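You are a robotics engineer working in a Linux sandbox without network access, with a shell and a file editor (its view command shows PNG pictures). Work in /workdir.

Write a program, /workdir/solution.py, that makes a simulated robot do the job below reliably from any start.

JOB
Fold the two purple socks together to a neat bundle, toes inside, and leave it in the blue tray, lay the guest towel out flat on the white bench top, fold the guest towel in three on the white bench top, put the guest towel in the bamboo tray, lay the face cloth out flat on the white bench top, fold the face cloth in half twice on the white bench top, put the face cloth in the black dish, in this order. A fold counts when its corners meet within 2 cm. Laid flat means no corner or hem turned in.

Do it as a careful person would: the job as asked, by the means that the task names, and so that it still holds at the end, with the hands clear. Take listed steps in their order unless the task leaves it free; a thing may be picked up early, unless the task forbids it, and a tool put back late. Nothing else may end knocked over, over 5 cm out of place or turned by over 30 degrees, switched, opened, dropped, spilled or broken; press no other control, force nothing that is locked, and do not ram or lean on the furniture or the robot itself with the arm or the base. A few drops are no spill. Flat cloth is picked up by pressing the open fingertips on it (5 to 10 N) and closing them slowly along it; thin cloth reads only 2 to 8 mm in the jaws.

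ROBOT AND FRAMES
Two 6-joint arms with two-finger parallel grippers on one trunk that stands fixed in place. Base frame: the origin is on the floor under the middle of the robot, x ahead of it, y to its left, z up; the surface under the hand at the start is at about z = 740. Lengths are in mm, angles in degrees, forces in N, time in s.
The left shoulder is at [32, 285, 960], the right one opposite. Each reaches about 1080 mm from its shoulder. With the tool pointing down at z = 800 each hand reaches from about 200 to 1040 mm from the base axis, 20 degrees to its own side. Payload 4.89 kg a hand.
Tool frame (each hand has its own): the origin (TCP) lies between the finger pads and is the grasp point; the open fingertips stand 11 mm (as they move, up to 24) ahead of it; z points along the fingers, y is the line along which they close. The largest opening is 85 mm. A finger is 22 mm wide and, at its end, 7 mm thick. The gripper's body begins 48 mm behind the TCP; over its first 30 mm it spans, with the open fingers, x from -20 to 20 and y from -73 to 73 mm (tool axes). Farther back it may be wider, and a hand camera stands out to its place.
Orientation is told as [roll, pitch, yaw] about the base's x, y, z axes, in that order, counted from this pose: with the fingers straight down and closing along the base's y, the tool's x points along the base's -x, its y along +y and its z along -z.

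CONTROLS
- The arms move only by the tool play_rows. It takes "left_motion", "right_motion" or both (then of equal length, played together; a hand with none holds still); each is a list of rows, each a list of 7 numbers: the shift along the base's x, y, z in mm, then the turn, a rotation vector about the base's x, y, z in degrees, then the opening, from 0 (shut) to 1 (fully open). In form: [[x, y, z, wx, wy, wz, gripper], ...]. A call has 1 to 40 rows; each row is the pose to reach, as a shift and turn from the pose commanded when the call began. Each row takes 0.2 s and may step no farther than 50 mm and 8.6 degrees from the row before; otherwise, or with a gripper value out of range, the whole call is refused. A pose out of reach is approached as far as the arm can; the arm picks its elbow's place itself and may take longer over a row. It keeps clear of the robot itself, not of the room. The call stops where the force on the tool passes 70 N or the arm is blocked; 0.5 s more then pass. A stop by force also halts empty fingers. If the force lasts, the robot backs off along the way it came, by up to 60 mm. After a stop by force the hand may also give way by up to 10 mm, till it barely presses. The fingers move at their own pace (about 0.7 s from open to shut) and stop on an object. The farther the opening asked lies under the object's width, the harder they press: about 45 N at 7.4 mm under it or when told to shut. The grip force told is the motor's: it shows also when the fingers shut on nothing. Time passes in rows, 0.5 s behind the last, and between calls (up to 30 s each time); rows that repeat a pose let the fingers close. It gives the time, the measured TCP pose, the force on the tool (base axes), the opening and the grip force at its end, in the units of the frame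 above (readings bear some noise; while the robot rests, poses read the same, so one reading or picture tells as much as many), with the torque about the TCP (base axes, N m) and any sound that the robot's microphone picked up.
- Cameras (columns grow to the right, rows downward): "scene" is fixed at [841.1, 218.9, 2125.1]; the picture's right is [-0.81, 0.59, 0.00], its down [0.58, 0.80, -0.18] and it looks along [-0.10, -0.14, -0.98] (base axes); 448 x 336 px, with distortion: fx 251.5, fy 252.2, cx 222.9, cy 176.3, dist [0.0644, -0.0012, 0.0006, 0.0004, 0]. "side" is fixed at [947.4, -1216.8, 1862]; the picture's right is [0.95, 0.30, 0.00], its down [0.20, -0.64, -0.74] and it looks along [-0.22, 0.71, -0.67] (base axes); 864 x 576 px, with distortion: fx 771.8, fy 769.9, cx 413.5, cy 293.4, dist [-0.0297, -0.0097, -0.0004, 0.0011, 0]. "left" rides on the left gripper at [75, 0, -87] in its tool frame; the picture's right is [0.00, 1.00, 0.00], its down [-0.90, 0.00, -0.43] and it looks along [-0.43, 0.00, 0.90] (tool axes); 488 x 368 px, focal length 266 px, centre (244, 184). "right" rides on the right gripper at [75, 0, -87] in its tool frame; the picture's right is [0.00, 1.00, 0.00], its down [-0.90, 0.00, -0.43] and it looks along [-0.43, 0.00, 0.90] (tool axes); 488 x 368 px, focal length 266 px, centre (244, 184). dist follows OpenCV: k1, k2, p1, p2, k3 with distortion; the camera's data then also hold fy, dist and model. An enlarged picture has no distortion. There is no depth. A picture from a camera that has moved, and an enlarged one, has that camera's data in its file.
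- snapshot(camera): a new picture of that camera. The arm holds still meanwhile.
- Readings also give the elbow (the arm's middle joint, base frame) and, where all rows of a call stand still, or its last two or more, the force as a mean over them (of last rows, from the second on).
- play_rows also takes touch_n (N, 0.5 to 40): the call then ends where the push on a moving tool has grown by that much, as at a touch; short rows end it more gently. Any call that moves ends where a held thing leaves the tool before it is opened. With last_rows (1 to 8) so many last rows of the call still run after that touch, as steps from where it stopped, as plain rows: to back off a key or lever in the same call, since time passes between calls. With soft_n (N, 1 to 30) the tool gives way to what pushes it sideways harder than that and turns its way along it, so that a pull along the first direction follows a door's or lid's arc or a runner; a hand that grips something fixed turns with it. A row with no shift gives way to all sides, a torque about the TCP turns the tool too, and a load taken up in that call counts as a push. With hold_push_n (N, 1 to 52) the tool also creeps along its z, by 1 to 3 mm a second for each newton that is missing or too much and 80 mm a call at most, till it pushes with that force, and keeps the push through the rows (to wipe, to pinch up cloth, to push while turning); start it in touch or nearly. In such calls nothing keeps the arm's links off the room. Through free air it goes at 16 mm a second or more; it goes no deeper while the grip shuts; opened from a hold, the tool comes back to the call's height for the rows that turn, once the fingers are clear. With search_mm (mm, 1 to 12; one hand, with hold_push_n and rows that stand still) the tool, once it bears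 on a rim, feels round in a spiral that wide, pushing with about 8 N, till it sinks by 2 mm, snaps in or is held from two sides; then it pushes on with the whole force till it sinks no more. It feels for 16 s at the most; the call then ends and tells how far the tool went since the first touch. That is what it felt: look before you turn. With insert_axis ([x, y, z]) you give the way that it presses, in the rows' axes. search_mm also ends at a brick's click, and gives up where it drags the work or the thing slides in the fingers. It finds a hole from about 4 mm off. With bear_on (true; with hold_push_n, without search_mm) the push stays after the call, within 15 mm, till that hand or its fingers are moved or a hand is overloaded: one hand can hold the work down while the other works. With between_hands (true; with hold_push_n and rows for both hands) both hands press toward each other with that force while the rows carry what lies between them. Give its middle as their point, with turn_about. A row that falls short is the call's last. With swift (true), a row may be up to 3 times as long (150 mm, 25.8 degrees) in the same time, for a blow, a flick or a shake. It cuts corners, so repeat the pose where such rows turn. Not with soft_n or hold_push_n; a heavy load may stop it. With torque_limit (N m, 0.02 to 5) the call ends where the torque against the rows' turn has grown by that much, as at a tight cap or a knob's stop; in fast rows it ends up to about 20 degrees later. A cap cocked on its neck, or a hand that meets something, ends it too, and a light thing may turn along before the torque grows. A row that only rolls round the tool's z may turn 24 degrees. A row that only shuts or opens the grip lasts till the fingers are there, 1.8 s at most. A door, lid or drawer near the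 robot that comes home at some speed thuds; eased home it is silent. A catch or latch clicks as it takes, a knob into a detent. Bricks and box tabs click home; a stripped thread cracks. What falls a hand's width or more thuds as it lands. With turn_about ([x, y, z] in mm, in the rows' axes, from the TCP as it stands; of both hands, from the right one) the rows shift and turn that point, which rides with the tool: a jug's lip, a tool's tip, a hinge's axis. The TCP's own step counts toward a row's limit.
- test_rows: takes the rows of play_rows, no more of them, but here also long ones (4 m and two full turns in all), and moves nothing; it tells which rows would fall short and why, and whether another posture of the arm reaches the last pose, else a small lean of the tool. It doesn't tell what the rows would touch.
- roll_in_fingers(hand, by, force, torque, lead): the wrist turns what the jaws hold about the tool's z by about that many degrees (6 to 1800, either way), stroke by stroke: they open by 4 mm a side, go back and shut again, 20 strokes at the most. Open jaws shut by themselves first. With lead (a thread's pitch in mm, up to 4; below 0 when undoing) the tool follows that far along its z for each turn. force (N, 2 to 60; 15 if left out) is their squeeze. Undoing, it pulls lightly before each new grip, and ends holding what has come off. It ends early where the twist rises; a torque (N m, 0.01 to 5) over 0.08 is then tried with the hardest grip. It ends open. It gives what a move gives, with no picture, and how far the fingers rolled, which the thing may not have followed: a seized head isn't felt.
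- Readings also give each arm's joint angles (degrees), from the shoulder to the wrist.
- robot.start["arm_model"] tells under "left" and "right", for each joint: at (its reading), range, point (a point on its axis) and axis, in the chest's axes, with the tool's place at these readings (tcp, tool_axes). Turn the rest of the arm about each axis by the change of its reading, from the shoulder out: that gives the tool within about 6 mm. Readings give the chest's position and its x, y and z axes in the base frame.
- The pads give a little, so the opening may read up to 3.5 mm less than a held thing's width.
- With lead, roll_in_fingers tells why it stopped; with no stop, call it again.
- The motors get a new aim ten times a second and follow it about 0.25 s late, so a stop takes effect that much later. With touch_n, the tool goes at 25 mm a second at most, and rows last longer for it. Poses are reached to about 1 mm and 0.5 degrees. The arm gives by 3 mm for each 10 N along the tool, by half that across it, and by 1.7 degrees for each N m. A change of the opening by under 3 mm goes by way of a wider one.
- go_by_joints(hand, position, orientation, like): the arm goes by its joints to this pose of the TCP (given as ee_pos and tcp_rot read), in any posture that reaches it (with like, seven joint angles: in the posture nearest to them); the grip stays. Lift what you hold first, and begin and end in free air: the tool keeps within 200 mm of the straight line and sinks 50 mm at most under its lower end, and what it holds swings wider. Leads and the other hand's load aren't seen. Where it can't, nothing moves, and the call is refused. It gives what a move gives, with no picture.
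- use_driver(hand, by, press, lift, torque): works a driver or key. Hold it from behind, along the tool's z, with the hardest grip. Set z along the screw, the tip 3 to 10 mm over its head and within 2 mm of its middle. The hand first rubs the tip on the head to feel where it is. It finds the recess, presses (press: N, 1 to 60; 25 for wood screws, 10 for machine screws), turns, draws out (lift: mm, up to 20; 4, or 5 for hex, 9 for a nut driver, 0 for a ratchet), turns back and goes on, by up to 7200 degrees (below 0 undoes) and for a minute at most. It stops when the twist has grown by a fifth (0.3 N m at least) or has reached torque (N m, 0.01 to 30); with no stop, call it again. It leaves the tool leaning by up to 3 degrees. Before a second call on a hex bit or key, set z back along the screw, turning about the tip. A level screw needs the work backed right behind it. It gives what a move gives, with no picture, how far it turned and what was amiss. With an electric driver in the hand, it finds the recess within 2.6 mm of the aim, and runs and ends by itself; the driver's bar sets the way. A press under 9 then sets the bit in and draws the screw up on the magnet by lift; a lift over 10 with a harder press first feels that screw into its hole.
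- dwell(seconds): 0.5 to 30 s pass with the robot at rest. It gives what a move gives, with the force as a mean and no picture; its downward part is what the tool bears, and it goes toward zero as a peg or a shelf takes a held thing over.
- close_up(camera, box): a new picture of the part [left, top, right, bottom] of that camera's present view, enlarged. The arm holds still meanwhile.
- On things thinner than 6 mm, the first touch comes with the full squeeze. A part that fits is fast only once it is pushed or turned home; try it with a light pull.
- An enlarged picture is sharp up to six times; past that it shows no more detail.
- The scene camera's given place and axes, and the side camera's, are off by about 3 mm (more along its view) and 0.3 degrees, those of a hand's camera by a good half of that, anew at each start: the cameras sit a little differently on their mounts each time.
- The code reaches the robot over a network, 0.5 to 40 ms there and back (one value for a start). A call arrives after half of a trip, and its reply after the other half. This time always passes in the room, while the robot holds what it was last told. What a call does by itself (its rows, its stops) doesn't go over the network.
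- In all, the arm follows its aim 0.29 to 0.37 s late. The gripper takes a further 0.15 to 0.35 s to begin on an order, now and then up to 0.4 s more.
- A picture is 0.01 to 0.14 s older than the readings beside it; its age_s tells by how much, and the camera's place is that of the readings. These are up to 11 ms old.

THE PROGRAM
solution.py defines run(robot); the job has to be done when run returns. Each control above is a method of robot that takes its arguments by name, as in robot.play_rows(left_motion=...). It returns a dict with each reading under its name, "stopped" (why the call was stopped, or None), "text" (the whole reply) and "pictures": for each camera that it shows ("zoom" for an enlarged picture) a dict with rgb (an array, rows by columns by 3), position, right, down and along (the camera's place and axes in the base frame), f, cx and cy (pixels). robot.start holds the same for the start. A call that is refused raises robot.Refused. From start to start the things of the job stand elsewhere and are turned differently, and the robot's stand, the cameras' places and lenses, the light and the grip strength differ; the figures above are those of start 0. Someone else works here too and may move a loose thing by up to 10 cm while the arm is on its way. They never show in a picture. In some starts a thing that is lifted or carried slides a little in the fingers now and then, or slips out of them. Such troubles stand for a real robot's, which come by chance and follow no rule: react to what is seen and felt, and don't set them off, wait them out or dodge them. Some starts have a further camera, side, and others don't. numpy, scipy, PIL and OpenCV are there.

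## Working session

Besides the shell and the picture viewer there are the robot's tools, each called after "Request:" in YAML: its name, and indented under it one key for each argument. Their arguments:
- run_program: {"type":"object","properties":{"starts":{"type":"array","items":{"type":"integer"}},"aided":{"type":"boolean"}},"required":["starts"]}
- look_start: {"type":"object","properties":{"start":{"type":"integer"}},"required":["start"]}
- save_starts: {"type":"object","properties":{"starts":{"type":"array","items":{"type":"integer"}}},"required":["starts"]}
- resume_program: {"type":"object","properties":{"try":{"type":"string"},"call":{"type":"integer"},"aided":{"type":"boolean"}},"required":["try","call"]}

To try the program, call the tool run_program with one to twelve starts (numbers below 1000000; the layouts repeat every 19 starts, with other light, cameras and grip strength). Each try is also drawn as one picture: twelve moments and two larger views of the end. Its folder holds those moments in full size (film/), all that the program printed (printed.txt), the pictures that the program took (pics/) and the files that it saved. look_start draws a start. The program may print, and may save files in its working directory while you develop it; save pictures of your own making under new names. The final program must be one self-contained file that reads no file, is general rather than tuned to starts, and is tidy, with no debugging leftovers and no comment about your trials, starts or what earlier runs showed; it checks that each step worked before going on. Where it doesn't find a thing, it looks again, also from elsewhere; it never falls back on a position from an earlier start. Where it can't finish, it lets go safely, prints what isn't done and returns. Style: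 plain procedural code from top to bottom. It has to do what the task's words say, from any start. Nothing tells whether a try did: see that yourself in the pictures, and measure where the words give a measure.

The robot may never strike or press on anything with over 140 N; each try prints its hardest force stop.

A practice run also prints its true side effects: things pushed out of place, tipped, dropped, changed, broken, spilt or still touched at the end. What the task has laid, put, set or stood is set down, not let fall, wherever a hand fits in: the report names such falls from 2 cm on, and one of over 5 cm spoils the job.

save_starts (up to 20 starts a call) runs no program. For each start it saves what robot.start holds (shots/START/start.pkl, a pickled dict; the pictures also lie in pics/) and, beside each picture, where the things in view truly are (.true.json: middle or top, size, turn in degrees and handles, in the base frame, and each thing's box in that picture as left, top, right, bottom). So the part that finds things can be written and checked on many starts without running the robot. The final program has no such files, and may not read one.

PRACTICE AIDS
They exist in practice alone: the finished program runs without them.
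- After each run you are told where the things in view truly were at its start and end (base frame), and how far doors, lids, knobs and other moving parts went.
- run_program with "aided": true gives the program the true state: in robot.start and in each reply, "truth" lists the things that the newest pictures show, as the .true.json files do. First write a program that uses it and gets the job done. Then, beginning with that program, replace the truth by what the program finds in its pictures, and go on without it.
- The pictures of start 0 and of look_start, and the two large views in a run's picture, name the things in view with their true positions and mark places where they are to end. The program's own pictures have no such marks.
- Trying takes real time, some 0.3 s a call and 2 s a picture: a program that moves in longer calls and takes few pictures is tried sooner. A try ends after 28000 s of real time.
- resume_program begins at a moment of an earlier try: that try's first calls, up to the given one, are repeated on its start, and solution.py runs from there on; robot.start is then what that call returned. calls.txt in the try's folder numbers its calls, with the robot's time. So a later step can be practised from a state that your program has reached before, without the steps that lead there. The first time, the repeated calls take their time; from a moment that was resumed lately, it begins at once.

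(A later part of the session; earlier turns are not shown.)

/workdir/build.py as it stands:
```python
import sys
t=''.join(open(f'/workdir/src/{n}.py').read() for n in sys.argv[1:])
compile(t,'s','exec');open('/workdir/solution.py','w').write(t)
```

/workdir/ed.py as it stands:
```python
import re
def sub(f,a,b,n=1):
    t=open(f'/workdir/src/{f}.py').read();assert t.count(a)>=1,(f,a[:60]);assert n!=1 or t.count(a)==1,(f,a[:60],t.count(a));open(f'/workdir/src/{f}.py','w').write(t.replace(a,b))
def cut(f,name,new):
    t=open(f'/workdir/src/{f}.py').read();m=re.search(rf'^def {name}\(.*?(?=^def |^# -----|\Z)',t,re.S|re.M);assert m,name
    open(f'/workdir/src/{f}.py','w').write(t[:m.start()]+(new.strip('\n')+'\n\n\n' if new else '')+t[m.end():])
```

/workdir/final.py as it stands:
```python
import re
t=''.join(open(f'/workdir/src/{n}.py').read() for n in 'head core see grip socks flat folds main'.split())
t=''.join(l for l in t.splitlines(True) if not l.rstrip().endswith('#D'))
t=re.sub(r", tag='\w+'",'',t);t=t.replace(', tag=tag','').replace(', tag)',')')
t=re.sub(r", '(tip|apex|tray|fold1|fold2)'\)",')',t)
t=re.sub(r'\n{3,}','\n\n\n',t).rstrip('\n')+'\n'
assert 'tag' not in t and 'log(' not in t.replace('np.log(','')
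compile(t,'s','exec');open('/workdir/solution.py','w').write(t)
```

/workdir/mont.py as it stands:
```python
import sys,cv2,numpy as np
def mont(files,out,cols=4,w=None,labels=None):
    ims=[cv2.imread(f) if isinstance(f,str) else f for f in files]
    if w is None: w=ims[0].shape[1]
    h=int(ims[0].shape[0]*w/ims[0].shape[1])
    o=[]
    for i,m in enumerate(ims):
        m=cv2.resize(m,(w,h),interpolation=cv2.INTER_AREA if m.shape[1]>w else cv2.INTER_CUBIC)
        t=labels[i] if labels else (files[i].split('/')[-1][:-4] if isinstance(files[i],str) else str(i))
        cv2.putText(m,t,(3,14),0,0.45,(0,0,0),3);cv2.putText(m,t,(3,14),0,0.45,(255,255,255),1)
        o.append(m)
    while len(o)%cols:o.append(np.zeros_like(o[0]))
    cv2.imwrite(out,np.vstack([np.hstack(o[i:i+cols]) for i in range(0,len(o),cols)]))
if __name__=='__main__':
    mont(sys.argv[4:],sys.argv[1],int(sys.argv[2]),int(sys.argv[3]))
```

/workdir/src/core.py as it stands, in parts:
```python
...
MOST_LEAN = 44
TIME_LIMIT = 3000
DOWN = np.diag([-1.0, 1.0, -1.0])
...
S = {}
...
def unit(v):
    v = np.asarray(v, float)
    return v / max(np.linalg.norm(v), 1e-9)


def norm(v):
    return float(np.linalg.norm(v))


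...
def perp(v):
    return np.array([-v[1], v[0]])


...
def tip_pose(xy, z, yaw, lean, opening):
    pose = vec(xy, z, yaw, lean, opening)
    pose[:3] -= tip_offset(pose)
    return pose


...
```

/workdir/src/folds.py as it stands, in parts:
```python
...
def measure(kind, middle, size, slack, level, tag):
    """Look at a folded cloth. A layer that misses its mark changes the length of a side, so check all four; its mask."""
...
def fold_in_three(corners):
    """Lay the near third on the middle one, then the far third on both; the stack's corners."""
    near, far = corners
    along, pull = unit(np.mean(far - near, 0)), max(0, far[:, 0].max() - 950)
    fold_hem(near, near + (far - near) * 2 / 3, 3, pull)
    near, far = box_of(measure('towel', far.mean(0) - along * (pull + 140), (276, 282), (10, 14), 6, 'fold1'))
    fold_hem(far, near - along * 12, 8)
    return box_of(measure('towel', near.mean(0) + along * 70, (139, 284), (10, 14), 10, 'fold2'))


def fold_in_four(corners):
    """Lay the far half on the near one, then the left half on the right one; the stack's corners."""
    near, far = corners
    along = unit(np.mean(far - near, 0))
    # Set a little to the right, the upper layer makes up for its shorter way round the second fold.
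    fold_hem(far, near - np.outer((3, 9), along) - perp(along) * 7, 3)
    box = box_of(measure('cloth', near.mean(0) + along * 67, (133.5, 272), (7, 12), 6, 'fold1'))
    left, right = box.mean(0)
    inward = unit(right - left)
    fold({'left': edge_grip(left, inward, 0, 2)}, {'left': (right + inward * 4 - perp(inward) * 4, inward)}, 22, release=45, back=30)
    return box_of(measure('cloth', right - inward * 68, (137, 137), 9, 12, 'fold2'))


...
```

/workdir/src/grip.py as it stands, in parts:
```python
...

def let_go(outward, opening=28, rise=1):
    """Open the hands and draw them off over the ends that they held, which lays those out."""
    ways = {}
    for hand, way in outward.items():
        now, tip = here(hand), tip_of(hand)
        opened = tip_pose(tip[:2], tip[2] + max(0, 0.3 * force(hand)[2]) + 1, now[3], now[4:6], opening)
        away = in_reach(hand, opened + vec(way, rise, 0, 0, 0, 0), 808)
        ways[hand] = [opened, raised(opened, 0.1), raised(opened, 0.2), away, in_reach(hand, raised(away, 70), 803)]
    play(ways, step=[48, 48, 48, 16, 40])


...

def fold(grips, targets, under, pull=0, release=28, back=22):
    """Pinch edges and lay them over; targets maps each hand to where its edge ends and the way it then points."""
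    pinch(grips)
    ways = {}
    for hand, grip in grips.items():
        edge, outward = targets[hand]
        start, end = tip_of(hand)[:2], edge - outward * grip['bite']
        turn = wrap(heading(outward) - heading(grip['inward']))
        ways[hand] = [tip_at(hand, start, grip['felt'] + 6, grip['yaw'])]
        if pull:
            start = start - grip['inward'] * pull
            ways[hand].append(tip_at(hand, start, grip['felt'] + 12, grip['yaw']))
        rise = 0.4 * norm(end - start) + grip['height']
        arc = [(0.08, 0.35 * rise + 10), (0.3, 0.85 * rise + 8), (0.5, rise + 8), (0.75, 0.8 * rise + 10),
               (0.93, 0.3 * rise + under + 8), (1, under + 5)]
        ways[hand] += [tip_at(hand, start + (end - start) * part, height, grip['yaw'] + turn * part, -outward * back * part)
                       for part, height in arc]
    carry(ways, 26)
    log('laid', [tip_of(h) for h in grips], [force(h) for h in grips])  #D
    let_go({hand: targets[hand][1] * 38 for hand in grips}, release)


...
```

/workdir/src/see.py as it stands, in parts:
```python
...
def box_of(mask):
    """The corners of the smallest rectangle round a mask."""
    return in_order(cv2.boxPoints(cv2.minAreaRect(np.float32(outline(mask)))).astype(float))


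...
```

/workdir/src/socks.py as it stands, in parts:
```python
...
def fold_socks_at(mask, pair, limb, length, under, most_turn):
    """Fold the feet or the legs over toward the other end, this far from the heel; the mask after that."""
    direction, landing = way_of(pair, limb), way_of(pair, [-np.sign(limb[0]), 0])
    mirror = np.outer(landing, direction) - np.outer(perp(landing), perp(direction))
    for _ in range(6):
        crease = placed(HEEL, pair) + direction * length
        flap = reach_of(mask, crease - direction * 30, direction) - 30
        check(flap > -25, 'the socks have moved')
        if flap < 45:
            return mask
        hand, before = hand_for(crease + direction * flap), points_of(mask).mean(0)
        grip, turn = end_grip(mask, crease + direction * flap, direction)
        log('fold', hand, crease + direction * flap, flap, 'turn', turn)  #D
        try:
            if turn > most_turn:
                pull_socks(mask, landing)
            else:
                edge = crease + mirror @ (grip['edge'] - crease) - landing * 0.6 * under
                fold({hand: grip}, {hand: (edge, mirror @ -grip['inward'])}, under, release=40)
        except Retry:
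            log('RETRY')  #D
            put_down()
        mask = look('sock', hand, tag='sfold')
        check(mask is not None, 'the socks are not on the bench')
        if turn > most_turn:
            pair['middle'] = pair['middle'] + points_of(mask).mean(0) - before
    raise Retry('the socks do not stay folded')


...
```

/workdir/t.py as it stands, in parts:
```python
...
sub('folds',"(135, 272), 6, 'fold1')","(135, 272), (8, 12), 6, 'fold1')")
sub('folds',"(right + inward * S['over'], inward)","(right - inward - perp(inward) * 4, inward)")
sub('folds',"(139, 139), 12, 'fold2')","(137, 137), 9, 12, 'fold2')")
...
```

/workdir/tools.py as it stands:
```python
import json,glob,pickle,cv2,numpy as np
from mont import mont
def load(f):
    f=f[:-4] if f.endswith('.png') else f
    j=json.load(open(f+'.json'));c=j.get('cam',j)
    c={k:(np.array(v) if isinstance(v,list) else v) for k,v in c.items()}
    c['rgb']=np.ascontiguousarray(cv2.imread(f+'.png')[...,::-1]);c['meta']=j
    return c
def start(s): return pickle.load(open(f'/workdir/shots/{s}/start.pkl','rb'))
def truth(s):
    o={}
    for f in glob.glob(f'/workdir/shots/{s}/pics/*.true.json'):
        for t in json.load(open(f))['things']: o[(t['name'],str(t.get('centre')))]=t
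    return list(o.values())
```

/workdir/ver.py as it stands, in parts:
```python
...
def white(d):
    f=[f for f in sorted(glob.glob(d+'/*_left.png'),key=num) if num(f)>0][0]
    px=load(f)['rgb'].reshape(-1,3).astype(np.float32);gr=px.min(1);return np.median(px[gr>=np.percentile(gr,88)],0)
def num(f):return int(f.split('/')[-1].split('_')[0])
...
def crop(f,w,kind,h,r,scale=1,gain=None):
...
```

View /workdir/v/018_rej.png

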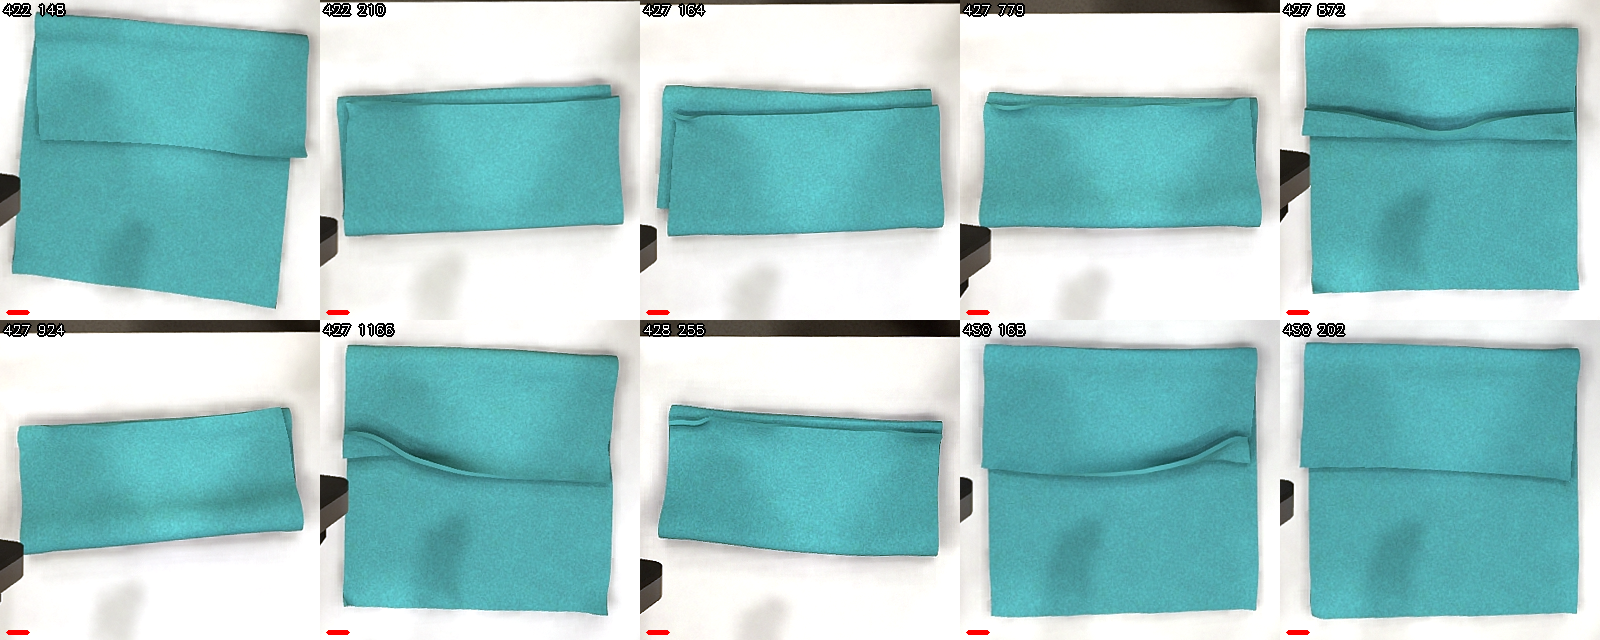

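```bash
cd /workdir && cp -r src src_v8 && cat > /tmp/e.py <<'EOF'
import sys; sys.path.insert(0,'/workdir')
from ed import *
sub('grip','def let_go(outward, opening=28, rise=1):','def let_go(outward, opening=28, rise=1, ahead=0):')
sub('grip',"opened = tip_pose(tip[:2], tip[2]","opened = tip_pose(tip[:2] + unit(way) * ahead, tip[2]")
sub('grip','pull=0, release=28, back=22):','pull=0, release=28, back=22, ahead=0):')
sub('grip','* 38 for hand in grips}, release)','* 38 for hand in grips}, release, ahead=ahead)')
sub('socks','under, release=40)','under, release=40, ahead=18)')
sub('folds','(right + inward * 4 - perp(inward) * 4, inward)','(right - inward - perp(inward) * 4, inward)')
sub('folds',"""    return box_of(measure('towel', near.mean(0) + along * 70, (139, 284), (10, 14), 10, 'fold2'))
""","""    third = norm(np.mean(far - near, 0)) / 2 + 1
    return box_of(measure('towel', near.mean(0) + along * 70, (third, 284), (7.5, 14), 10, 'fold2'))
""")
sub('core','TIME_LIMIT = 3000','TIME_LIMIT = 3500')
EOF
python /tmp/e.py && cat > src/var_s.py <<'EOF'

def variant():
    global TIME_LIMIT
    TIME_LIMIT = 200
    S.update({'lax': 0, 'fail': None})

def do_towel(): pass
def do_cloth(): pass
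EOF
python build.py core see grip socks flat folds main dev var_s && timeout 300 python d6.py 0 1
```

```text
mode 1
Done.
sim s 93 calls 59
2s/0: blue tray {middle: [716.0, 531.0], turn: 3.2, mirror: 1, share: 1.0}
2s/0: bamboo tray {middle: [940.0, 435.0], turn: -2.5, mirror: 1, share: 1.0}
2s/0: black dish {middle: [708.0, 313.0], turn: 0.0, mirror: 1, share: 1.0}
2s/1: basket {middle: [800.0, -370.0], turn: 3.2, mirror: 1, share: 1.0}
4s/2: socks {middle: [700.0, 1.0], turn: 285.5, mirror: 1, share: 1.0} {middle: [900.0, -19.0], turn: 254.5, mirror: -1, share: 1.0} 69320 263.1 34683
21s/4: socks {middle: [900.0, -20.0], turn: 254.5, mirror: -1, share: 1.0} {middle: [899.0, -21.0], turn: 256.0, mirror: -1, share: 1.0} 34432 2.2 0
65s/6: blue tray {middle: [716.0, 531.0], turn: 3.2, mirror: 1, share: 1.0}
65s/6: bamboo tray {middle: [940.0, 435.0], turn: -2.5, mirror: 1, share: 1.0}
65s/6: black dish {middle: [708.0, 313.0], turn: 0.0, mirror: 1, share: 1.0}
85s/7: blue tray {middle: [716.0, 531.0], turn: 3.2, mirror: 1, share: 1.0}
85s/7: bamboo tray {middle: [940.0, 435.0], turn: -2.5, mirror: 1, share: 1.0}
85s/7: black dish {middle: [708.0, 313.0], turn: 0.0, mirror: 1, share: 1.0}
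88s/8: share 100.0
88s/8: STEP the socks bundled in the blue tray
90s/8: blue tray {middle: [716.0, 531.0], turn: 3.2, mirror: 1, share: 1.0}
90s/8: bamboo tray {middle: [940.0, 435.0], turn: -2.5, mirror: 1, share: 1.0}
90s/8: black dish {middle: [708.0, 313.0], turn: 0.0, mirror: 1, share: 1.0}
90s/8: basket {middle: [800.0, -370.0], turn: 3.2, mirror: 1, share: 1.0}
90s/8: STEP the guest towel folded in the bamboo tray
91s/8: blue tray {middle: [716.0, 531.0], turn: 3.2, mirror: 1, share: 1.0}
91s/8: bamboo tray {middle: [940.0, 435.0], turn: -2.5, mirror: 1, share: 1.0}
91s/9: black dish {middle: [708.0, 313.0], turn: 0.0, mirror: 1, share: 1.0}
91s/9: basket {middle: [800.0, -370.0], turn: 3.2, mirror: 1, share: 1.0}
91s/9: STEP the face cloth folded in the black dish
```

Request:
run_program:
  starts: [419,420,421,422,423,424,425,426,429,439,440,441]
  aided: true

```text
start 419: the program ran to its end; ended at 102 s after 53 calls; force stops 0; side effects: none; picture: runs/019_start419/film.png
truly, at the start (base frame, mm): sock tray top [703.0, 524.0, 745.0], turned -86.0 degrees; purple sock middle [668.0, -39.0, 742.0]; purple sock middle [927.0, -12.0, 742.0]; guest towel middle [737.0, -440.0, 777.0]; white bench top top [938.0, 33.0, 740.0], turned -90.0 degrees; bath tray top [949.0, 406.0, 745.0], turned -86.0 degrees; face cloth middle [854.0, -432.0, 767.0]; cloth dish top [708.0, 313.0, 745.0], turned -90.0 degrees; brown laundry basket middle [773.0, -385.0, 772.0], turned -93.0 degrees; black dish middle [708.0, 313.0, 751.0], turned -90.0 degrees
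truly, at the end (base frame, mm): sock tray top [703.0, 524.0, 745.0], turned -86.0 degrees; purple sock middle [692.0, 518.0, 765.0]; purple sock middle [694.0, 520.0, 763.0]; guest towel middle [737.0, -440.0, 777.0]; white bench top top [938.0, 33.0, 740.0], turned -90.0 degrees; bath tray top [949.0, 406.0, 745.0], turned -86.0 degrees; face cloth middle [854.0, -432.0, 767.0]; cloth dish top [708.0, 313.0, 745.0], turned -90.0 degrees; black dish middle [708.0, 313.0, 751.0], turned -90.0 degrees; brown laundry basket middle [773.0, -385.0, 772.0], turned -93.0 degrees; blue tray middle [703.0, 524.0, 756.0], turned -86.0 degrees; bamboo tray middle [949.0, 406.0, 753.0], turned -86.0 degrees; room door lever middle [399.0, 672.0, 1021.0], turned to -0.0 degrees (shut 0.0, open 40.0)
truly, parts that move: room door lever turns from 0 (shut) to 40 (open) degrees: -0 at the start, -0 to -0 on the way, -0 at the end
Done.

start 420: the program ran to its end; ended at 100 s after 52 calls; force stops 0; side effects: none; picture: runs/019_start420/film.png
truly, at the start (base frame, mm): sock tray top [708.0, 523.0, 745.0], turned -92.0 degrees; purple sock middle [928.0, -9.0, 742.0]; purple sock middle [718.0, 14.0, 742.0]; guest towel middle [757.0, -446.0, 777.0]; white bench top top [938.0, 33.0, 740.0], turned -90.0 degrees; bath tray top [935.0, 418.0, 745.0], turned -87.0 degrees; face cloth middle [873.0, -430.0, 767.0]; cloth dish top [708.0, 313.0, 745.0], turned -90.0 degrees; black dish middle [708.0, 313.0, 751.0], turned -90.0 degrees; brown laundry basket middle [790.0, -389.0, 772.0], turned -89.0 degrees
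truly, at the end (base frame, mm): sock tray top [708.0, 523.0, 745.0], turned -92.0 degrees; purple sock middle [720.0, 510.0, 760.0]; purple sock middle [722.0, 508.0, 762.0]; guest towel middle [757.0, -446.0, 777.0]; white bench top top [938.0, 33.0, 740.0], turned -90.0 degrees; bath tray top [935.0, 418.0, 745.0], turned -87.0 degrees; face cloth middle [873.0, -430.0, 767.0]; cloth dish top [708.0, 313.0, 745.0], turned -90.0 degrees; black dish middle [708.0, 313.0, 751.0], turned -90.0 degrees; brown laundry basket middle [790.0, -389.0, 772.0], turned -89.0 degrees; blue tray middle [708.0, 523.0, 756.0], turned -92.0 degrees; bamboo tray middle [935.0, 418.0, 753.0], turned -87.0 degrees; room door lever middle [399.0, 672.0, 1021.0], turned to -0.0 degrees (shut 0.0, open 40.0)
truly, parts that move: room door lever turns from 0 (shut) to 40 (open) degrees: -0 at the start, -0 to -0 on the way, -0 at the end
Done.

start 421: the program ran to its end; ended at 117 s after 63 calls; force stops 0; side effects: none; picture: runs/019_start421/film.png
truly, at the start (base frame, mm): sock tray top [698.0, 516.0, 745.0], turned -89.0 degrees; purple sock middle [717.0, -13.0, 742.0]; purple sock middle [878.0, -21.0, 743.0]; guest towel middle [808.0, -447.0, 777.0]; white bench top top [938.0, 33.0, 740.0], turned -90.0 degrees; bath tray top [937.0, 427.0, 745.0], turned -87.0 degrees; face cloth middle [925.0, -433.0, 767.0]; cloth dish top [708.0, 313.0, 745.0], turned -90.0 degrees; black dish middle [708.0, 313.0, 751.0], turned -90.0 degrees; brown laundry basket middle [842.0, -391.0, 772.0], turned -90.0 degrees
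truly, at the end (base frame, mm): sock tray top [698.0, 516.0, 745.0], turned -89.0 degrees; purple sock middle [711.0, 505.0, 759.0]; purple sock middle [705.0, 503.0, 761.0]; guest towel middle [808.0, -447.0, 777.0]; white bench top top [938.0, 33.0, 740.0], turned -90.0 degrees; bath tray top [937.0, 427.0, 745.0], turned -87.0 degrees; face cloth middle [925.0, -433.0, 767.0]; cloth dish top [708.0, 313.0, 745.0], turned -90.0 degrees; black dish middle [708.0, 313.0, 751.0], turned -90.0 degrees; brown laundry basket middle [842.0, -391.0, 772.0], turned -90.0 degrees; blue tray middle [698.0, 516.0, 756.0], turned -89.0 degrees; bamboo tray middle [937.0, 427.0, 753.0], turned -87.0 degrees; room door lever middle [399.0, 672.0, 1021.0], turned to -0.0 degrees (shut 0.0, open 40.0)
truly, parts that move: room door lever turns from 0 (shut) to 40 (open) degrees: -0 at the start, -0 to -0 on the way, -0 at the end
Done.

start 422: the program ran to its end; ended at 120 s after 60 calls; force stops 0; side effects: none; picture: runs/019_start422/film.png
truly, at the start (base frame, mm): sock tray top [698.0, 517.0, 745.0], turned -84.0 degrees; purple sock middle [927.0, -27.0, 742.0]; purple sock middle [669.0, 11.0, 742.0]; guest towel middle [751.0, -444.0, 777.0]; white bench top top [938.0, 33.0, 740.0], turned -90.0 degrees; bath tray top [940.0, 401.0, 745.0], turned -88.0 degrees; face cloth middle [867.0, -424.0, 767.0]; cloth dish top [708.0, 313.0, 745.0], turned -90.0 degrees; brown laundry basket middle [782.0, -386.0, 772.0], turned -87.0 degrees; black dish middle [708.0, 313.0, 751.0], turned -90.0 degrees
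truly, at the end (base frame, mm): sock tray top [698.0, 517.0, 745.0], turned -84.0 degrees; purple sock middle [687.0, 505.0, 762.0]; purple sock middle [678.0, 504.0, 760.0]; guest towel middle [750.0, -445.0, 777.0]; white bench top top [938.0, 33.0, 740.0], turned -90.0 degrees; bath tray top [940.0, 401.0, 745.0], turned -88.0 degrees; face cloth middle [866.0, -425.0, 767.0]; cloth dish top [708.0, 313.0, 745.0], turned -90.0 degrees; black dish middle [708.0, 313.0, 751.0], turned -90.0 degrees; brown laundry basket middle [781.0, -387.0, 772.0], turned -87.0 degrees; blue tray middle [698.0, 517.0, 756.0], turned -84.0 degrees; bamboo tray middle [940.0, 401.0, 753.0], turned -88.0 degrees; room door lever middle [399.0, 672.0, 1021.0], turned to -0.0 degrees (shut 0.0, open 40.0)
truly, parts that move: room door lever turns from 0 (shut) to 40 (open) degrees: -0 at the start, -0 to -0 on the way, -0 at the end
Done.

start 423: the program ran to its end; ended at 116 s after 61 calls; force stops 0; side effects: none; picture: runs/019_start423/film.png
truly, at the start (base frame, mm): sock tray top [718.0, 524.0, 745.0], turned -89.0 degrees; purple sock middle [928.0, -23.0, 742.0]; purple sock middle [717.0, -6.0, 742.0]; guest towel middle [738.0, -444.0, 777.0]; white bench top top [938.0, 33.0, 740.0], turned -90.0 degrees; bath tray top [933.0, 409.0, 745.0], turned -93.0 degrees; face cloth middle [855.0, -431.0, 767.0]; cloth dish top [708.0, 313.0, 745.0], turned -90.0 degrees; brown laundry basket middle [772.0, -388.0, 772.0], turned -90.0 degrees; black dish middle [708.0, 313.0, 751.0], turned -90.0 degrees
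truly, at the end (base frame, mm): sock tray top [718.0, 524.0, 745.0], turned -89.0 degrees; purple sock middle [703.0, 512.0, 760.0]; purple sock middle [708.0, 511.0, 762.0]; guest towel middle [738.0, -444.0, 777.0]; white bench top top [938.0, 33.0, 740.0], turned -90.0 degrees; bath tray top [933.0, 409.0, 745.0], turned -93.0 degrees; face cloth middle [855.0, -431.0, 767.0]; cloth dish top [708.0, 313.0, 745.0], turned -90.0 degrees; black dish middle [708.0, 313.0, 751.0], turned -90.0 degrees; brown laundry basket middle [772.0, -388.0, 772.0], turned -90.0 degrees; blue tray middle [718.0, 524.0, 756.0], turned -89.0 degrees; bamboo tray middle [933.0, 409.0, 753.0], turned -93.0 degrees; room door lever middle [399.0, 672.0, 1021.0], turned to -0.0 degrees (shut 0.0, open 40.0)
truly, parts that move: room door lever turns from 0 (shut) to 40 (open) degrees: -0 at the start, -0 to -0 on the way, -0 at the end
Done.

start 424: the program ran to its end; ended at 113 s after 61 calls; force stops 0; side effects: none; picture: runs/019_start424/film.png
truly, at the start (base frame, mm): sock tray top [705.0, 520.0, 745.0], turned -89.0 degrees; purple sock middle [878.0, -24.0, 742.0]; purple sock middle [668.0, 25.0, 742.0]; guest towel middle [769.0, -444.0, 777.0]; white bench top top [938.0, 33.0, 740.0], turned -90.0 degrees; bath tray top [932.0, 420.0, 745.0], turned -86.0 degrees; face cloth middle [885.0, -430.0, 767.0]; cloth dish top [708.0, 313.0, 745.0], turned -90.0 degrees; brown laundry basket middle [803.0, -387.0, 772.0], turned -90.0 degrees; black dish middle [708.0, 313.0, 751.0], turned -90.0 degrees
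truly, at the end (base frame, mm): sock tray top [705.0, 520.0, 745.0], turned -89.0 degrees; purple sock middle [707.0, 510.0, 759.0]; purple sock middle [712.0, 510.0, 759.0]; guest towel middle [769.0, -444.0, 777.0]; white bench top top [938.0, 33.0, 740.0], turned -90.0 degrees; bath tray top [932.0, 420.0, 745.0], turned -86.0 degrees; face cloth middle [885.0, -430.0, 767.0]; cloth dish top [708.0, 313.0, 745.0], turned -90.0 degrees; black dish middle [708.0, 313.0, 751.0], turned -90.0 degrees; brown laundry basket middle [803.0, -387.0, 772.0], turned -90.0 degrees; blue tray middle [705.0, 520.0, 756.0], turned -89.0 degrees; bamboo tray middle [932.0, 420.0, 753.0], turned -86.0 degrees; room door lever middle [399.0, 672.0, 1021.0], turned to -0.0 degrees (shut 0.0, open 40.0)
truly, parts that move: room door lever turns from 0 (shut) to 40 (open) degrees: -0 at the start, -0 to -0 on the way, -0 at the end
Done.

start 425: the program ran to its end; ended at 116 s after 61 calls; force stops 0; side effects: none; picture: runs/019_start425/film.png
truly, at the start (base frame, mm): sock tray top [694.0, 521.0, 745.0], turned -85.0 degrees; purple sock middle [880.0, 7.0, 742.0]; purple sock middle [717.0, 1.0, 743.0]; guest towel middle [854.0, -418.0, 777.0]; white bench top top [938.0, 33.0, 740.0], turned -90.0 degrees; bath tray top [951.0, 430.0, 745.0], turned -97.0 degrees; face cloth middle [972.0, -419.0, 767.0]; cloth dish top [708.0, 313.0, 745.0], turned -90.0 degrees; brown laundry basket middle [895.0, -366.0, 772.0], turned -97.0 degrees; black dish middle [708.0, 313.0, 751.0], turned -90.0 degrees
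truly, at the end (base frame, mm): sock tray top [694.0, 521.0, 745.0], turned -85.0 degrees; purple sock middle [699.0, 520.0, 761.0]; purple sock middle [699.0, 520.0, 760.0]; guest towel middle [854.0, -404.0, 777.0]; white bench top top [938.0, 33.0, 740.0], turned -90.0 degrees; bath tray top [951.0, 430.0, 745.0], turned -97.0 degrees; face cloth middle [972.0, -401.0, 767.0]; cloth dish top [708.0, 313.0, 745.0], turned -90.0 degrees; black dish middle [708.0, 313.0, 751.0], turned -90.0 degrees; blue tray middle [694.0, 521.0, 756.0], turned -85.0 degrees; brown laundry basket middle [894.0, -351.0, 772.0], turned -95.0 degrees; bamboo tray middle [951.0, 430.0, 753.0], turned -97.0 degrees; room door lever middle [399.0, 672.0, 1021.0], turned to -0.0 degrees (shut 0.0, open 40.0)
truly, parts that move: room door lever turns from 0 (shut) to 40 (open) degrees: -0 at the start, -0 to -0 on the way, -0 at the end
Done.

start 426: the program ran to its end; ended at 116 s after 61 calls; force stops 0; side effects: none; picture: runs/019_start426/film.png
truly, at the start (base frame, mm): sock tray top [739.0, 517.0, 745.0], turned -91.0 degrees; purple sock middle [928.0, -20.0, 742.0]; purple sock middle [717.0, 12.0, 742.0]; guest towel middle [826.0, -439.0, 777.0]; white bench top top [938.0, 33.0, 740.0], turned -90.0 degrees; bath tray top [951.0, 412.0, 745.0], turned -91.0 degrees; face cloth middle [944.0, -435.0, 767.0]; cloth dish top [708.0, 313.0, 745.0], turned -90.0 degrees; black dish middle [708.0, 313.0, 751.0], turned -90.0 degrees
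truly, at the end (base frame, mm): sock tray top [739.0, 517.0, 745.0], turned -91.0 degrees; purple sock middle [731.0, 510.0, 759.0]; purple sock middle [738.0, 511.0, 761.0]; guest towel middle [826.0, -439.0, 777.0]; white bench top top [938.0, 33.0, 740.0], turned -90.0 degrees; bath tray top [951.0, 412.0, 745.0], turned -91.0 degrees; face cloth middle [944.0, -435.0, 767.0]; cloth dish top [708.0, 313.0, 745.0], turned -90.0 degrees; black dish middle [708.0, 313.0, 751.0], turned -90.0 degrees; brown laundry basket middle [865.0, -385.0, 772.0], turned -95.0 degrees; blue tray middle [739.0, 517.0, 756.0], turned -91.0 degrees; bamboo tray middle [951.0, 412.0, 753.0], turned -91.0 degrees; room door lever middle [399.0, 672.0, 1021.0], turned to -0.0 degrees (shut 0.0, open 40.0)
truly, parts that move: room door lever turns from 0 (shut) to 40 (open) degrees: -0 at the start, -0 to -0 on the way, -0 at the end
Done.

start 429: the program ran to its end; ended at 100 s after 53 calls; force stops 0; side effects: none; picture: runs/019_start429/film.png
truly, at the start (base frame, mm): sock tray top [717.0, 513.0, 745.0], turned -91.0 degrees; purple sock middle [928.0, 5.0, 743.0]; purple sock middle [669.0, -10.0, 742.0]; guest towel middle [772.0, -437.0, 777.0]; white bench top top [938.0, 33.0, 740.0], turned -90.0 degrees; bath tray top [938.0, 405.0, 745.0], turned -86.0 degrees; face cloth middle [889.0, -429.0, 767.0]; cloth dish top [708.0, 313.0, 745.0], turned -90.0 degrees; brown laundry basket middle [809.0, -382.0, 772.0], turned -93.0 degrees; black dish middle [708.0, 313.0, 751.0], turned -90.0 degrees
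truly, at the end (base frame, mm): sock tray top [718.0, 513.0, 745.0], turned -91.0 degrees; purple sock middle [734.0, 510.0, 763.0]; purple sock middle [735.0, 511.0, 765.0]; guest towel middle [772.0, -437.0, 777.0]; white bench top top [938.0, 33.0, 740.0], turned -90.0 degrees; bath tray top [938.0, 405.0, 745.0], turned -86.0 degrees; face cloth middle [889.0, -429.0, 767.0]; cloth dish top [708.0, 313.0, 745.0], turned -90.0 degrees; black dish middle [708.0, 313.0, 751.0], turned -90.0 degrees; brown laundry basket middle [809.0, -382.0, 772.0], turned -93.0 degrees; blue tray middle [718.0, 513.0, 756.0], turned -91.0 degrees; bamboo tray middle [938.0, 405.0, 753.0], turned -86.0 degrees; room door lever middle [399.0, 672.0, 1021.0], turned to -0.0 degrees (shut 0.0, open 40.0)
truly, parts that move: room door lever turns from 0 (shut) to 40 (open) degrees: -0 at the start, -0 to -0 on the way, -0 at the end
Done.

start 439: the program ran to its end; ended at 140 s after 65 calls; force stops 0; side effects: none; picture: runs/019_start439/film.png
truly, at the start (base frame, mm): sock tray top [708.0, 523.0, 745.0], turned -92.0 degrees; purple sock middle [928.0, -9.0, 742.0]; purple sock middle [718.0, 14.0, 742.0]; guest towel middle [757.0, -446.0, 777.0]; white bench top top [938.0, 33.0, 740.0], turned -90.0 degrees; bath tray top [935.0, 418.0, 745.0], turned -87.0 degrees; face cloth middle [873.0, -430.0, 767.0]; cloth dish top [708.0, 313.0, 745.0], turned -90.0 degrees; brown laundry basket middle [790.0, -389.0, 772.0], turned -89.0 degrees; black dish middle [708.0, 313.0, 751.0], turned -90.0 degrees
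truly, at the end (base frame, mm): sock tray top [708.0, 523.0, 745.0], turned -92.0 degrees; purple sock middle [701.0, 499.0, 762.0]; purple sock middle [700.0, 510.0, 763.0]; guest towel middle [757.0, -446.0, 777.0]; white bench top top [938.0, 33.0, 740.0], turned -90.0 degrees; bath tray top [935.0, 418.0, 745.0], turned -87.0 degrees; face cloth middle [873.0, -430.0, 767.0]; cloth dish top [708.0, 313.0, 745.0], turned -90.0 degrees; black dish middle [708.0, 313.0, 751.0], turned -90.0 degrees; brown laundry basket middle [790.0, -389.0, 772.0], turned -89.0 degrees; blue tray middle [708.0, 523.0, 756.0], turned -92.0 degrees; bamboo tray middle [935.0, 418.0, 753.0], turned -87.0 degrees; room door lever middle [399.0, 672.0, 1021.0], turned to -0.0 degrees (shut 0.0, open 40.0)
truly, parts that move: room door lever turns from 0 (shut) to 40 (open) degrees: -0 at the start, -0 to -0 on the way, -0 at the end
Done.

start 440: the program ran to its end; ended at 113 s after 62 calls; force stops 0; side effects: none; picture: runs/019_start440/film.png
truly, at the start (base frame, mm): sock tray top [698.0, 516.0, 745.0], turned -89.0 degrees; purple sock middle [717.0, -13.0, 742.0]; purple sock middle [878.0, -21.0, 743.0]; guest towel middle [808.0, -447.0, 777.0]; white bench top top [938.0, 33.0, 740.0], turned -90.0 degrees; bath tray top [937.0, 427.0, 745.0], turned -87.0 degrees; face cloth middle [925.0, -433.0, 767.0]; cloth dish top [708.0, 313.0, 745.0], turned -90.0 degrees; black dish middle [708.0, 313.0, 751.0], turned -90.0 degrees; brown laundry basket middle [842.0, -391.0, 772.0], turned -90.0 degrees
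truly, at the end (base frame, mm): sock tray top [698.0, 516.0, 745.0], turned -89.0 degrees; purple sock middle [693.0, 504.0, 761.0]; purple sock middle [689.0, 502.0, 762.0]; guest towel middle [808.0, -447.0, 777.0]; white bench top top [938.0, 33.0, 740.0], turned -90.0 degrees; bath tray top [937.0, 427.0, 745.0], turned -87.0 degrees; face cloth middle [925.0, -433.0, 767.0]; cloth dish top [708.0, 313.0, 745.0], turned -90.0 degrees; black dish middle [708.0, 313.0, 751.0], turned -90.0 degrees; brown laundry basket middle [842.0, -391.0, 772.0], turned -90.0 degrees; blue tray middle [698.0, 516.0, 756.0], turned -89.0 degrees; bamboo tray middle [937.0, 427.0, 753.0], turned -87.0 degrees
Done.

start 441: the program ran to its end; ended at 138 s after 70 calls; force stops 0; side effects: none; picture: runs/019_start441/film.png
truly, at the start (base frame, mm): sock tray top [698.0, 517.0, 745.0], turned -84.0 degrees; purple sock middle [927.0, -27.0, 742.0]; purple sock middle [669.0, 11.0, 742.0]; guest towel middle [751.0, -445.0, 777.0]; white bench top top [938.0, 33.0, 740.0], turned -90.0 degrees; bath tray top [940.0, 401.0, 745.0], turned -88.0 degrees; face cloth middle [866.0, -424.0, 767.0]; cloth dish top [708.0, 313.0, 745.0], turned -90.0 degrees; brown laundry basket middle [781.0, -386.0, 772.0], turned -87.0 degrees; black dish middle [708.0, 313.0, 751.0], turned -90.0 degrees
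truly, at the end (base frame, mm): sock tray top [698.0, 517.0, 745.0], turned -84.0 degrees; purple sock middle [687.0, 505.0, 763.0]; purple sock middle [681.0, 505.0, 761.0]; guest towel middle [747.0, -449.0, 777.0]; white bench top top [938.0, 33.0, 740.0], turned -90.0 degrees; bath tray top [940.0, 401.0, 745.0], turned -88.0 degrees; face cloth middle [863.0, -427.0, 767.0]; cloth dish top [708.0, 313.0, 745.0], turned -90.0 degrees; black dish middle [708.0, 313.0, 751.0], turned -90.0 degrees; brown laundry basket middle [778.0, -390.0, 772.0], turned -86.0 degrees; blue tray middle [698.0, 517.0, 756.0], turned -84.0 degrees; bamboo tray middle [940.0, 401.0, 753.0], turned -88.0 degrees; room door lever middle [399.0, 672.0, 1021.0], turned to -0.0 degrees (shut 0.0, open 40.0)
truly, parts that move: room door lever turns from 0 (shut) to 40 (open) degrees: -0 at the start, -0 to -0 on the way, -0 at the end
Done.
```

```bash
cd /workdir && python final.py && python - <<'EOF'
from ver import *
ims=[];L=[]
for s in [419,420,421,422,423,424,425,426,429,439,440,441]:
    d=f'runs/019_start{s}/pics';w=white(d);Z=sorted(glob.glob(d+'/*_zoom.png'),key=num)
    for f in Z[-2:]:ims.append(crop(f,w,'sock',15,105,130/105)[0]);L.append(f'{s} {num(f)}')
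mont(ims,'v/019_socks.png',6,260,L)
EOF
grep -E "RETRY|STOP" runs/019_*/log.txt | cut -c1-200
```

```text
runs/019_start426/log.txt:93s/470:    STOP stopped in row 4 (left hand): the held thing left the tool; the commanded pose is now the measured one
```

View /workdir/v/019_socks.png

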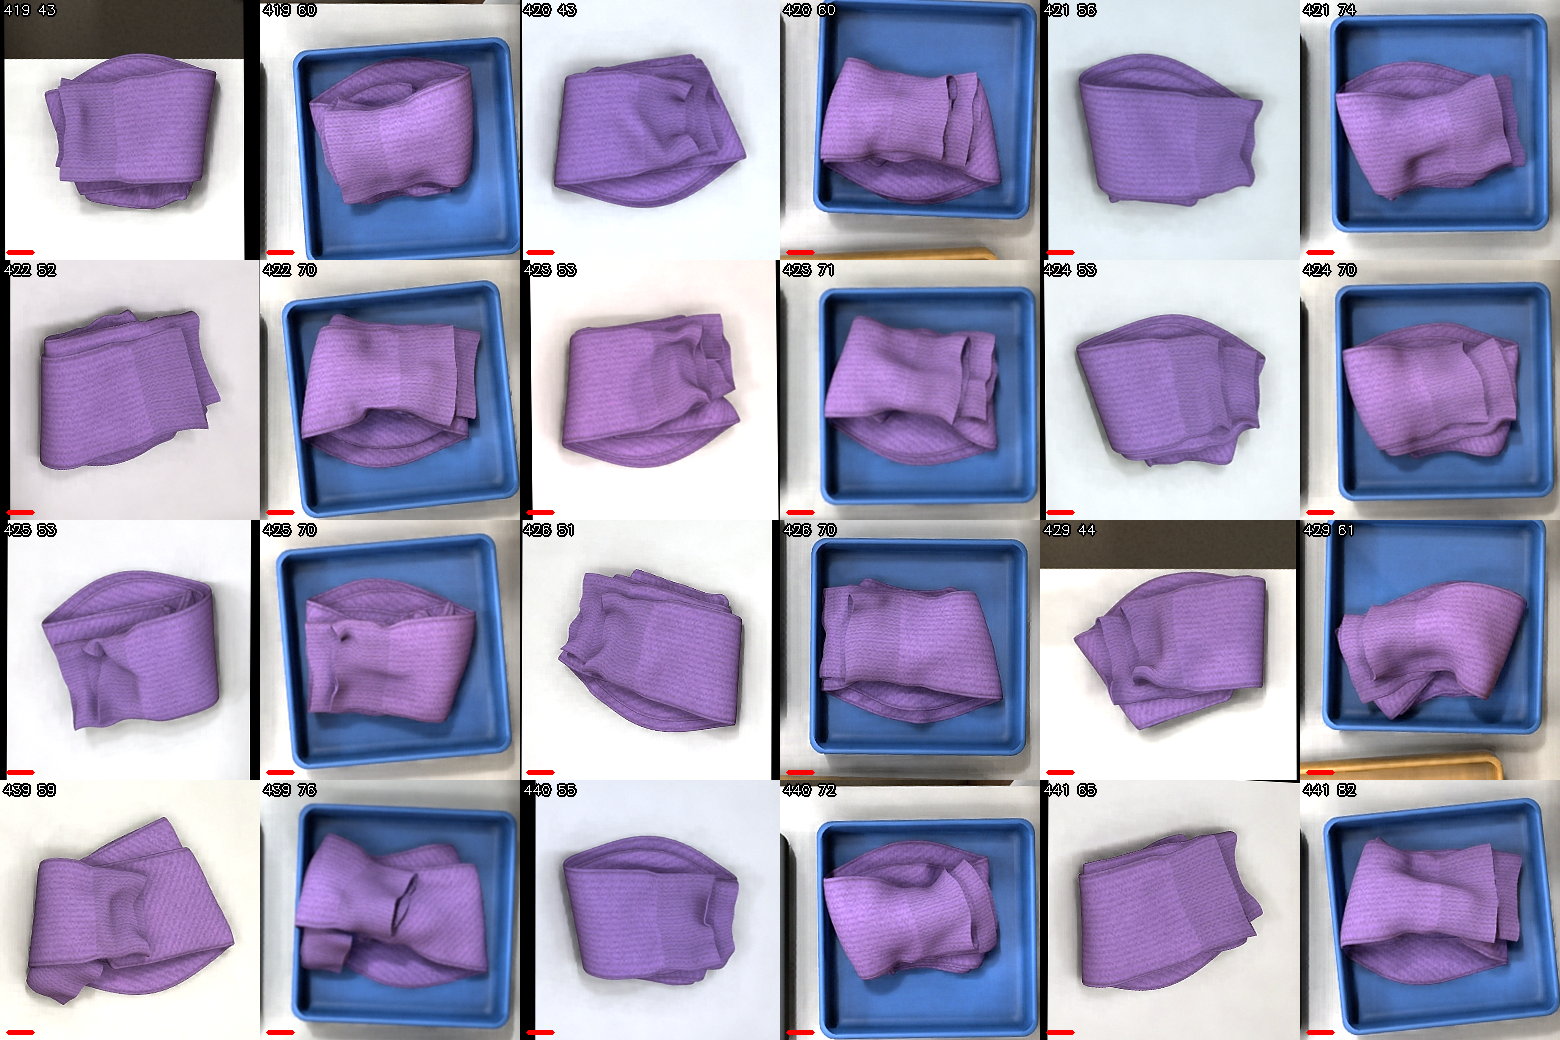

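```bash
cd /workdir && python - <<'EOF'
from ver import *
ims=[];L=[]
for s in [439,441]:
    d=f'runs/019_start{s}/pics';w=white(d);Z=sorted(glob.glob(d+'/*_zoom.png'),key=num)
    for f in Z[-7:-1]:ims.append(crop(f,w,'sock',6,230,150/230)[0]);L.append(f'{s} {num(f)}')
mont(ims,'v/019_b.png',6,300,L)
EOF
sed -n '1,/STEP/p' runs/019_start439/log.txt | grep -v "tray {\|dish {" | cut -c1-210; echo; grep -B4 -A3 STOP runs/019_start426/log.txt | cut -c1-160
```

```text
2s/3: basket {middle: [792.0, -391.0], turn: 1.5, mirror: 1, share: 1.0}
2s/3: front 582.0 gap [-236.7, 224.7]
6s/7: socks {middle: [731.0, 7.0], turn: 278.5, mirror: 1, share: 1.0} {middle: [941.0, -17.0], turn: 281.5, mirror: 1, share: 1.0} 68614 216.1 34321
6s/7: effort 16.9 1.1
12s/14: touch left [853.9, 118.8, 742.5] 1.7 felt 3.0 lean [5.0, 1.0]
13s/19: touch right [911.5, -188.2, 741.9] 0.8 felt 2.2 lean [4.9, -0.5]
16s/35: PINCH left f 2.5 w 1.4 8.0
16s/35: PINCH right f 3.6 w 3.2 28.6
40s/145: socks {middle: [728.0, 4.0], turn: 277.5, mirror: 1, share: 1.0} {middle: [774.0, -12.0], turn: 267.0, mirror: -1, share: 0.7} 42260 93.7 7154
46s/154: touch left [809.2, 153.5, 741.6] 1.5 felt 2.0 lean [-1.3, -4.5]
48s/167: PINCH left f 3.2 w 3.6 28.7
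67s/291: socks {middle: [728.0, 5.0], turn: 277.5, mirror: 1, share: 1.0} {middle: [716.0, -42.0], turn: 100.0, mirror: -1, share: 0.8} 40177 38.2 4458
67s/291: fold left [640.7, 182.4] 136.0 turn 0
74s/305: touch left [651.6, 167.8, 741.8] 1.5 felt 2.3 lean [4.0, -5.7]
77s/333: PINCH left f 4.5 w 4.6 17.3
80s/369: laid [[735.3, -19.8, 760.0]] [[-0.4, 0.3, -0.4]]
86s/394: fold right [707.6, -174.5] 131.2 turn 0
91s/406: touch right [713.2, -159.7, 740.4] 1.0 felt 0.7 lean [2.1, 6.8]
94s/429: PINCH right f 3.5 w 2.7 6.6
98s/460: laid [[735.3, 31.4, 772.4]] [[0.2, 0.1, -0.4]]
103s/477: bundle [133.7, 172.3] 18112
106s/480: front 582.0 gap [-236.7, 222.7]
114s/504: touch left [742.7, 3.0, 749.2] 3.8 felt 10.3 lean [0.0, 0.0]
117s/552: PINCH left f 8.4 w 9.7 28.1
124s/628: in tray [708.0, 513.8, 757.8] [0.6, -0.9, 1.7]
129s/646: front 582.0 gap [-236.7, 221.7]
133s/649: share 100.0
133s/649: bundle [113.3, 152.5] 14209
133s/649: STEP the socks bundled in the blue tray

84s/425: bamboo tray {middle: [942.0, 408.0], turn: -1.5, mirror: 1, share: 0.9}
84s/425: black dish {middle: [707.0, 314.0], turn: 1.5, mirror: 1, share: 1.0}
84s/425: front 580.0 gap [-221.7, 221.7]
92s/451: touch left [724.4, -30.9, 749.7] 3.1 felt 10.6 lean [-0.1, -0.1]
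93s/470:    STOP stopped in row 4 (left hand): the held thing left the tool; the commanded pose is now the measured one
94s/486: PINCH left f 10.9 w 20.1 8.7
101s/590: in tray [735.0, 505.8, 758.7] [-0.3, -0.3, 1.8]
106s/612: blue tray {middle: [736.0, 513.0], turn: -1.0, mirror: 1, share: 1.0}
```

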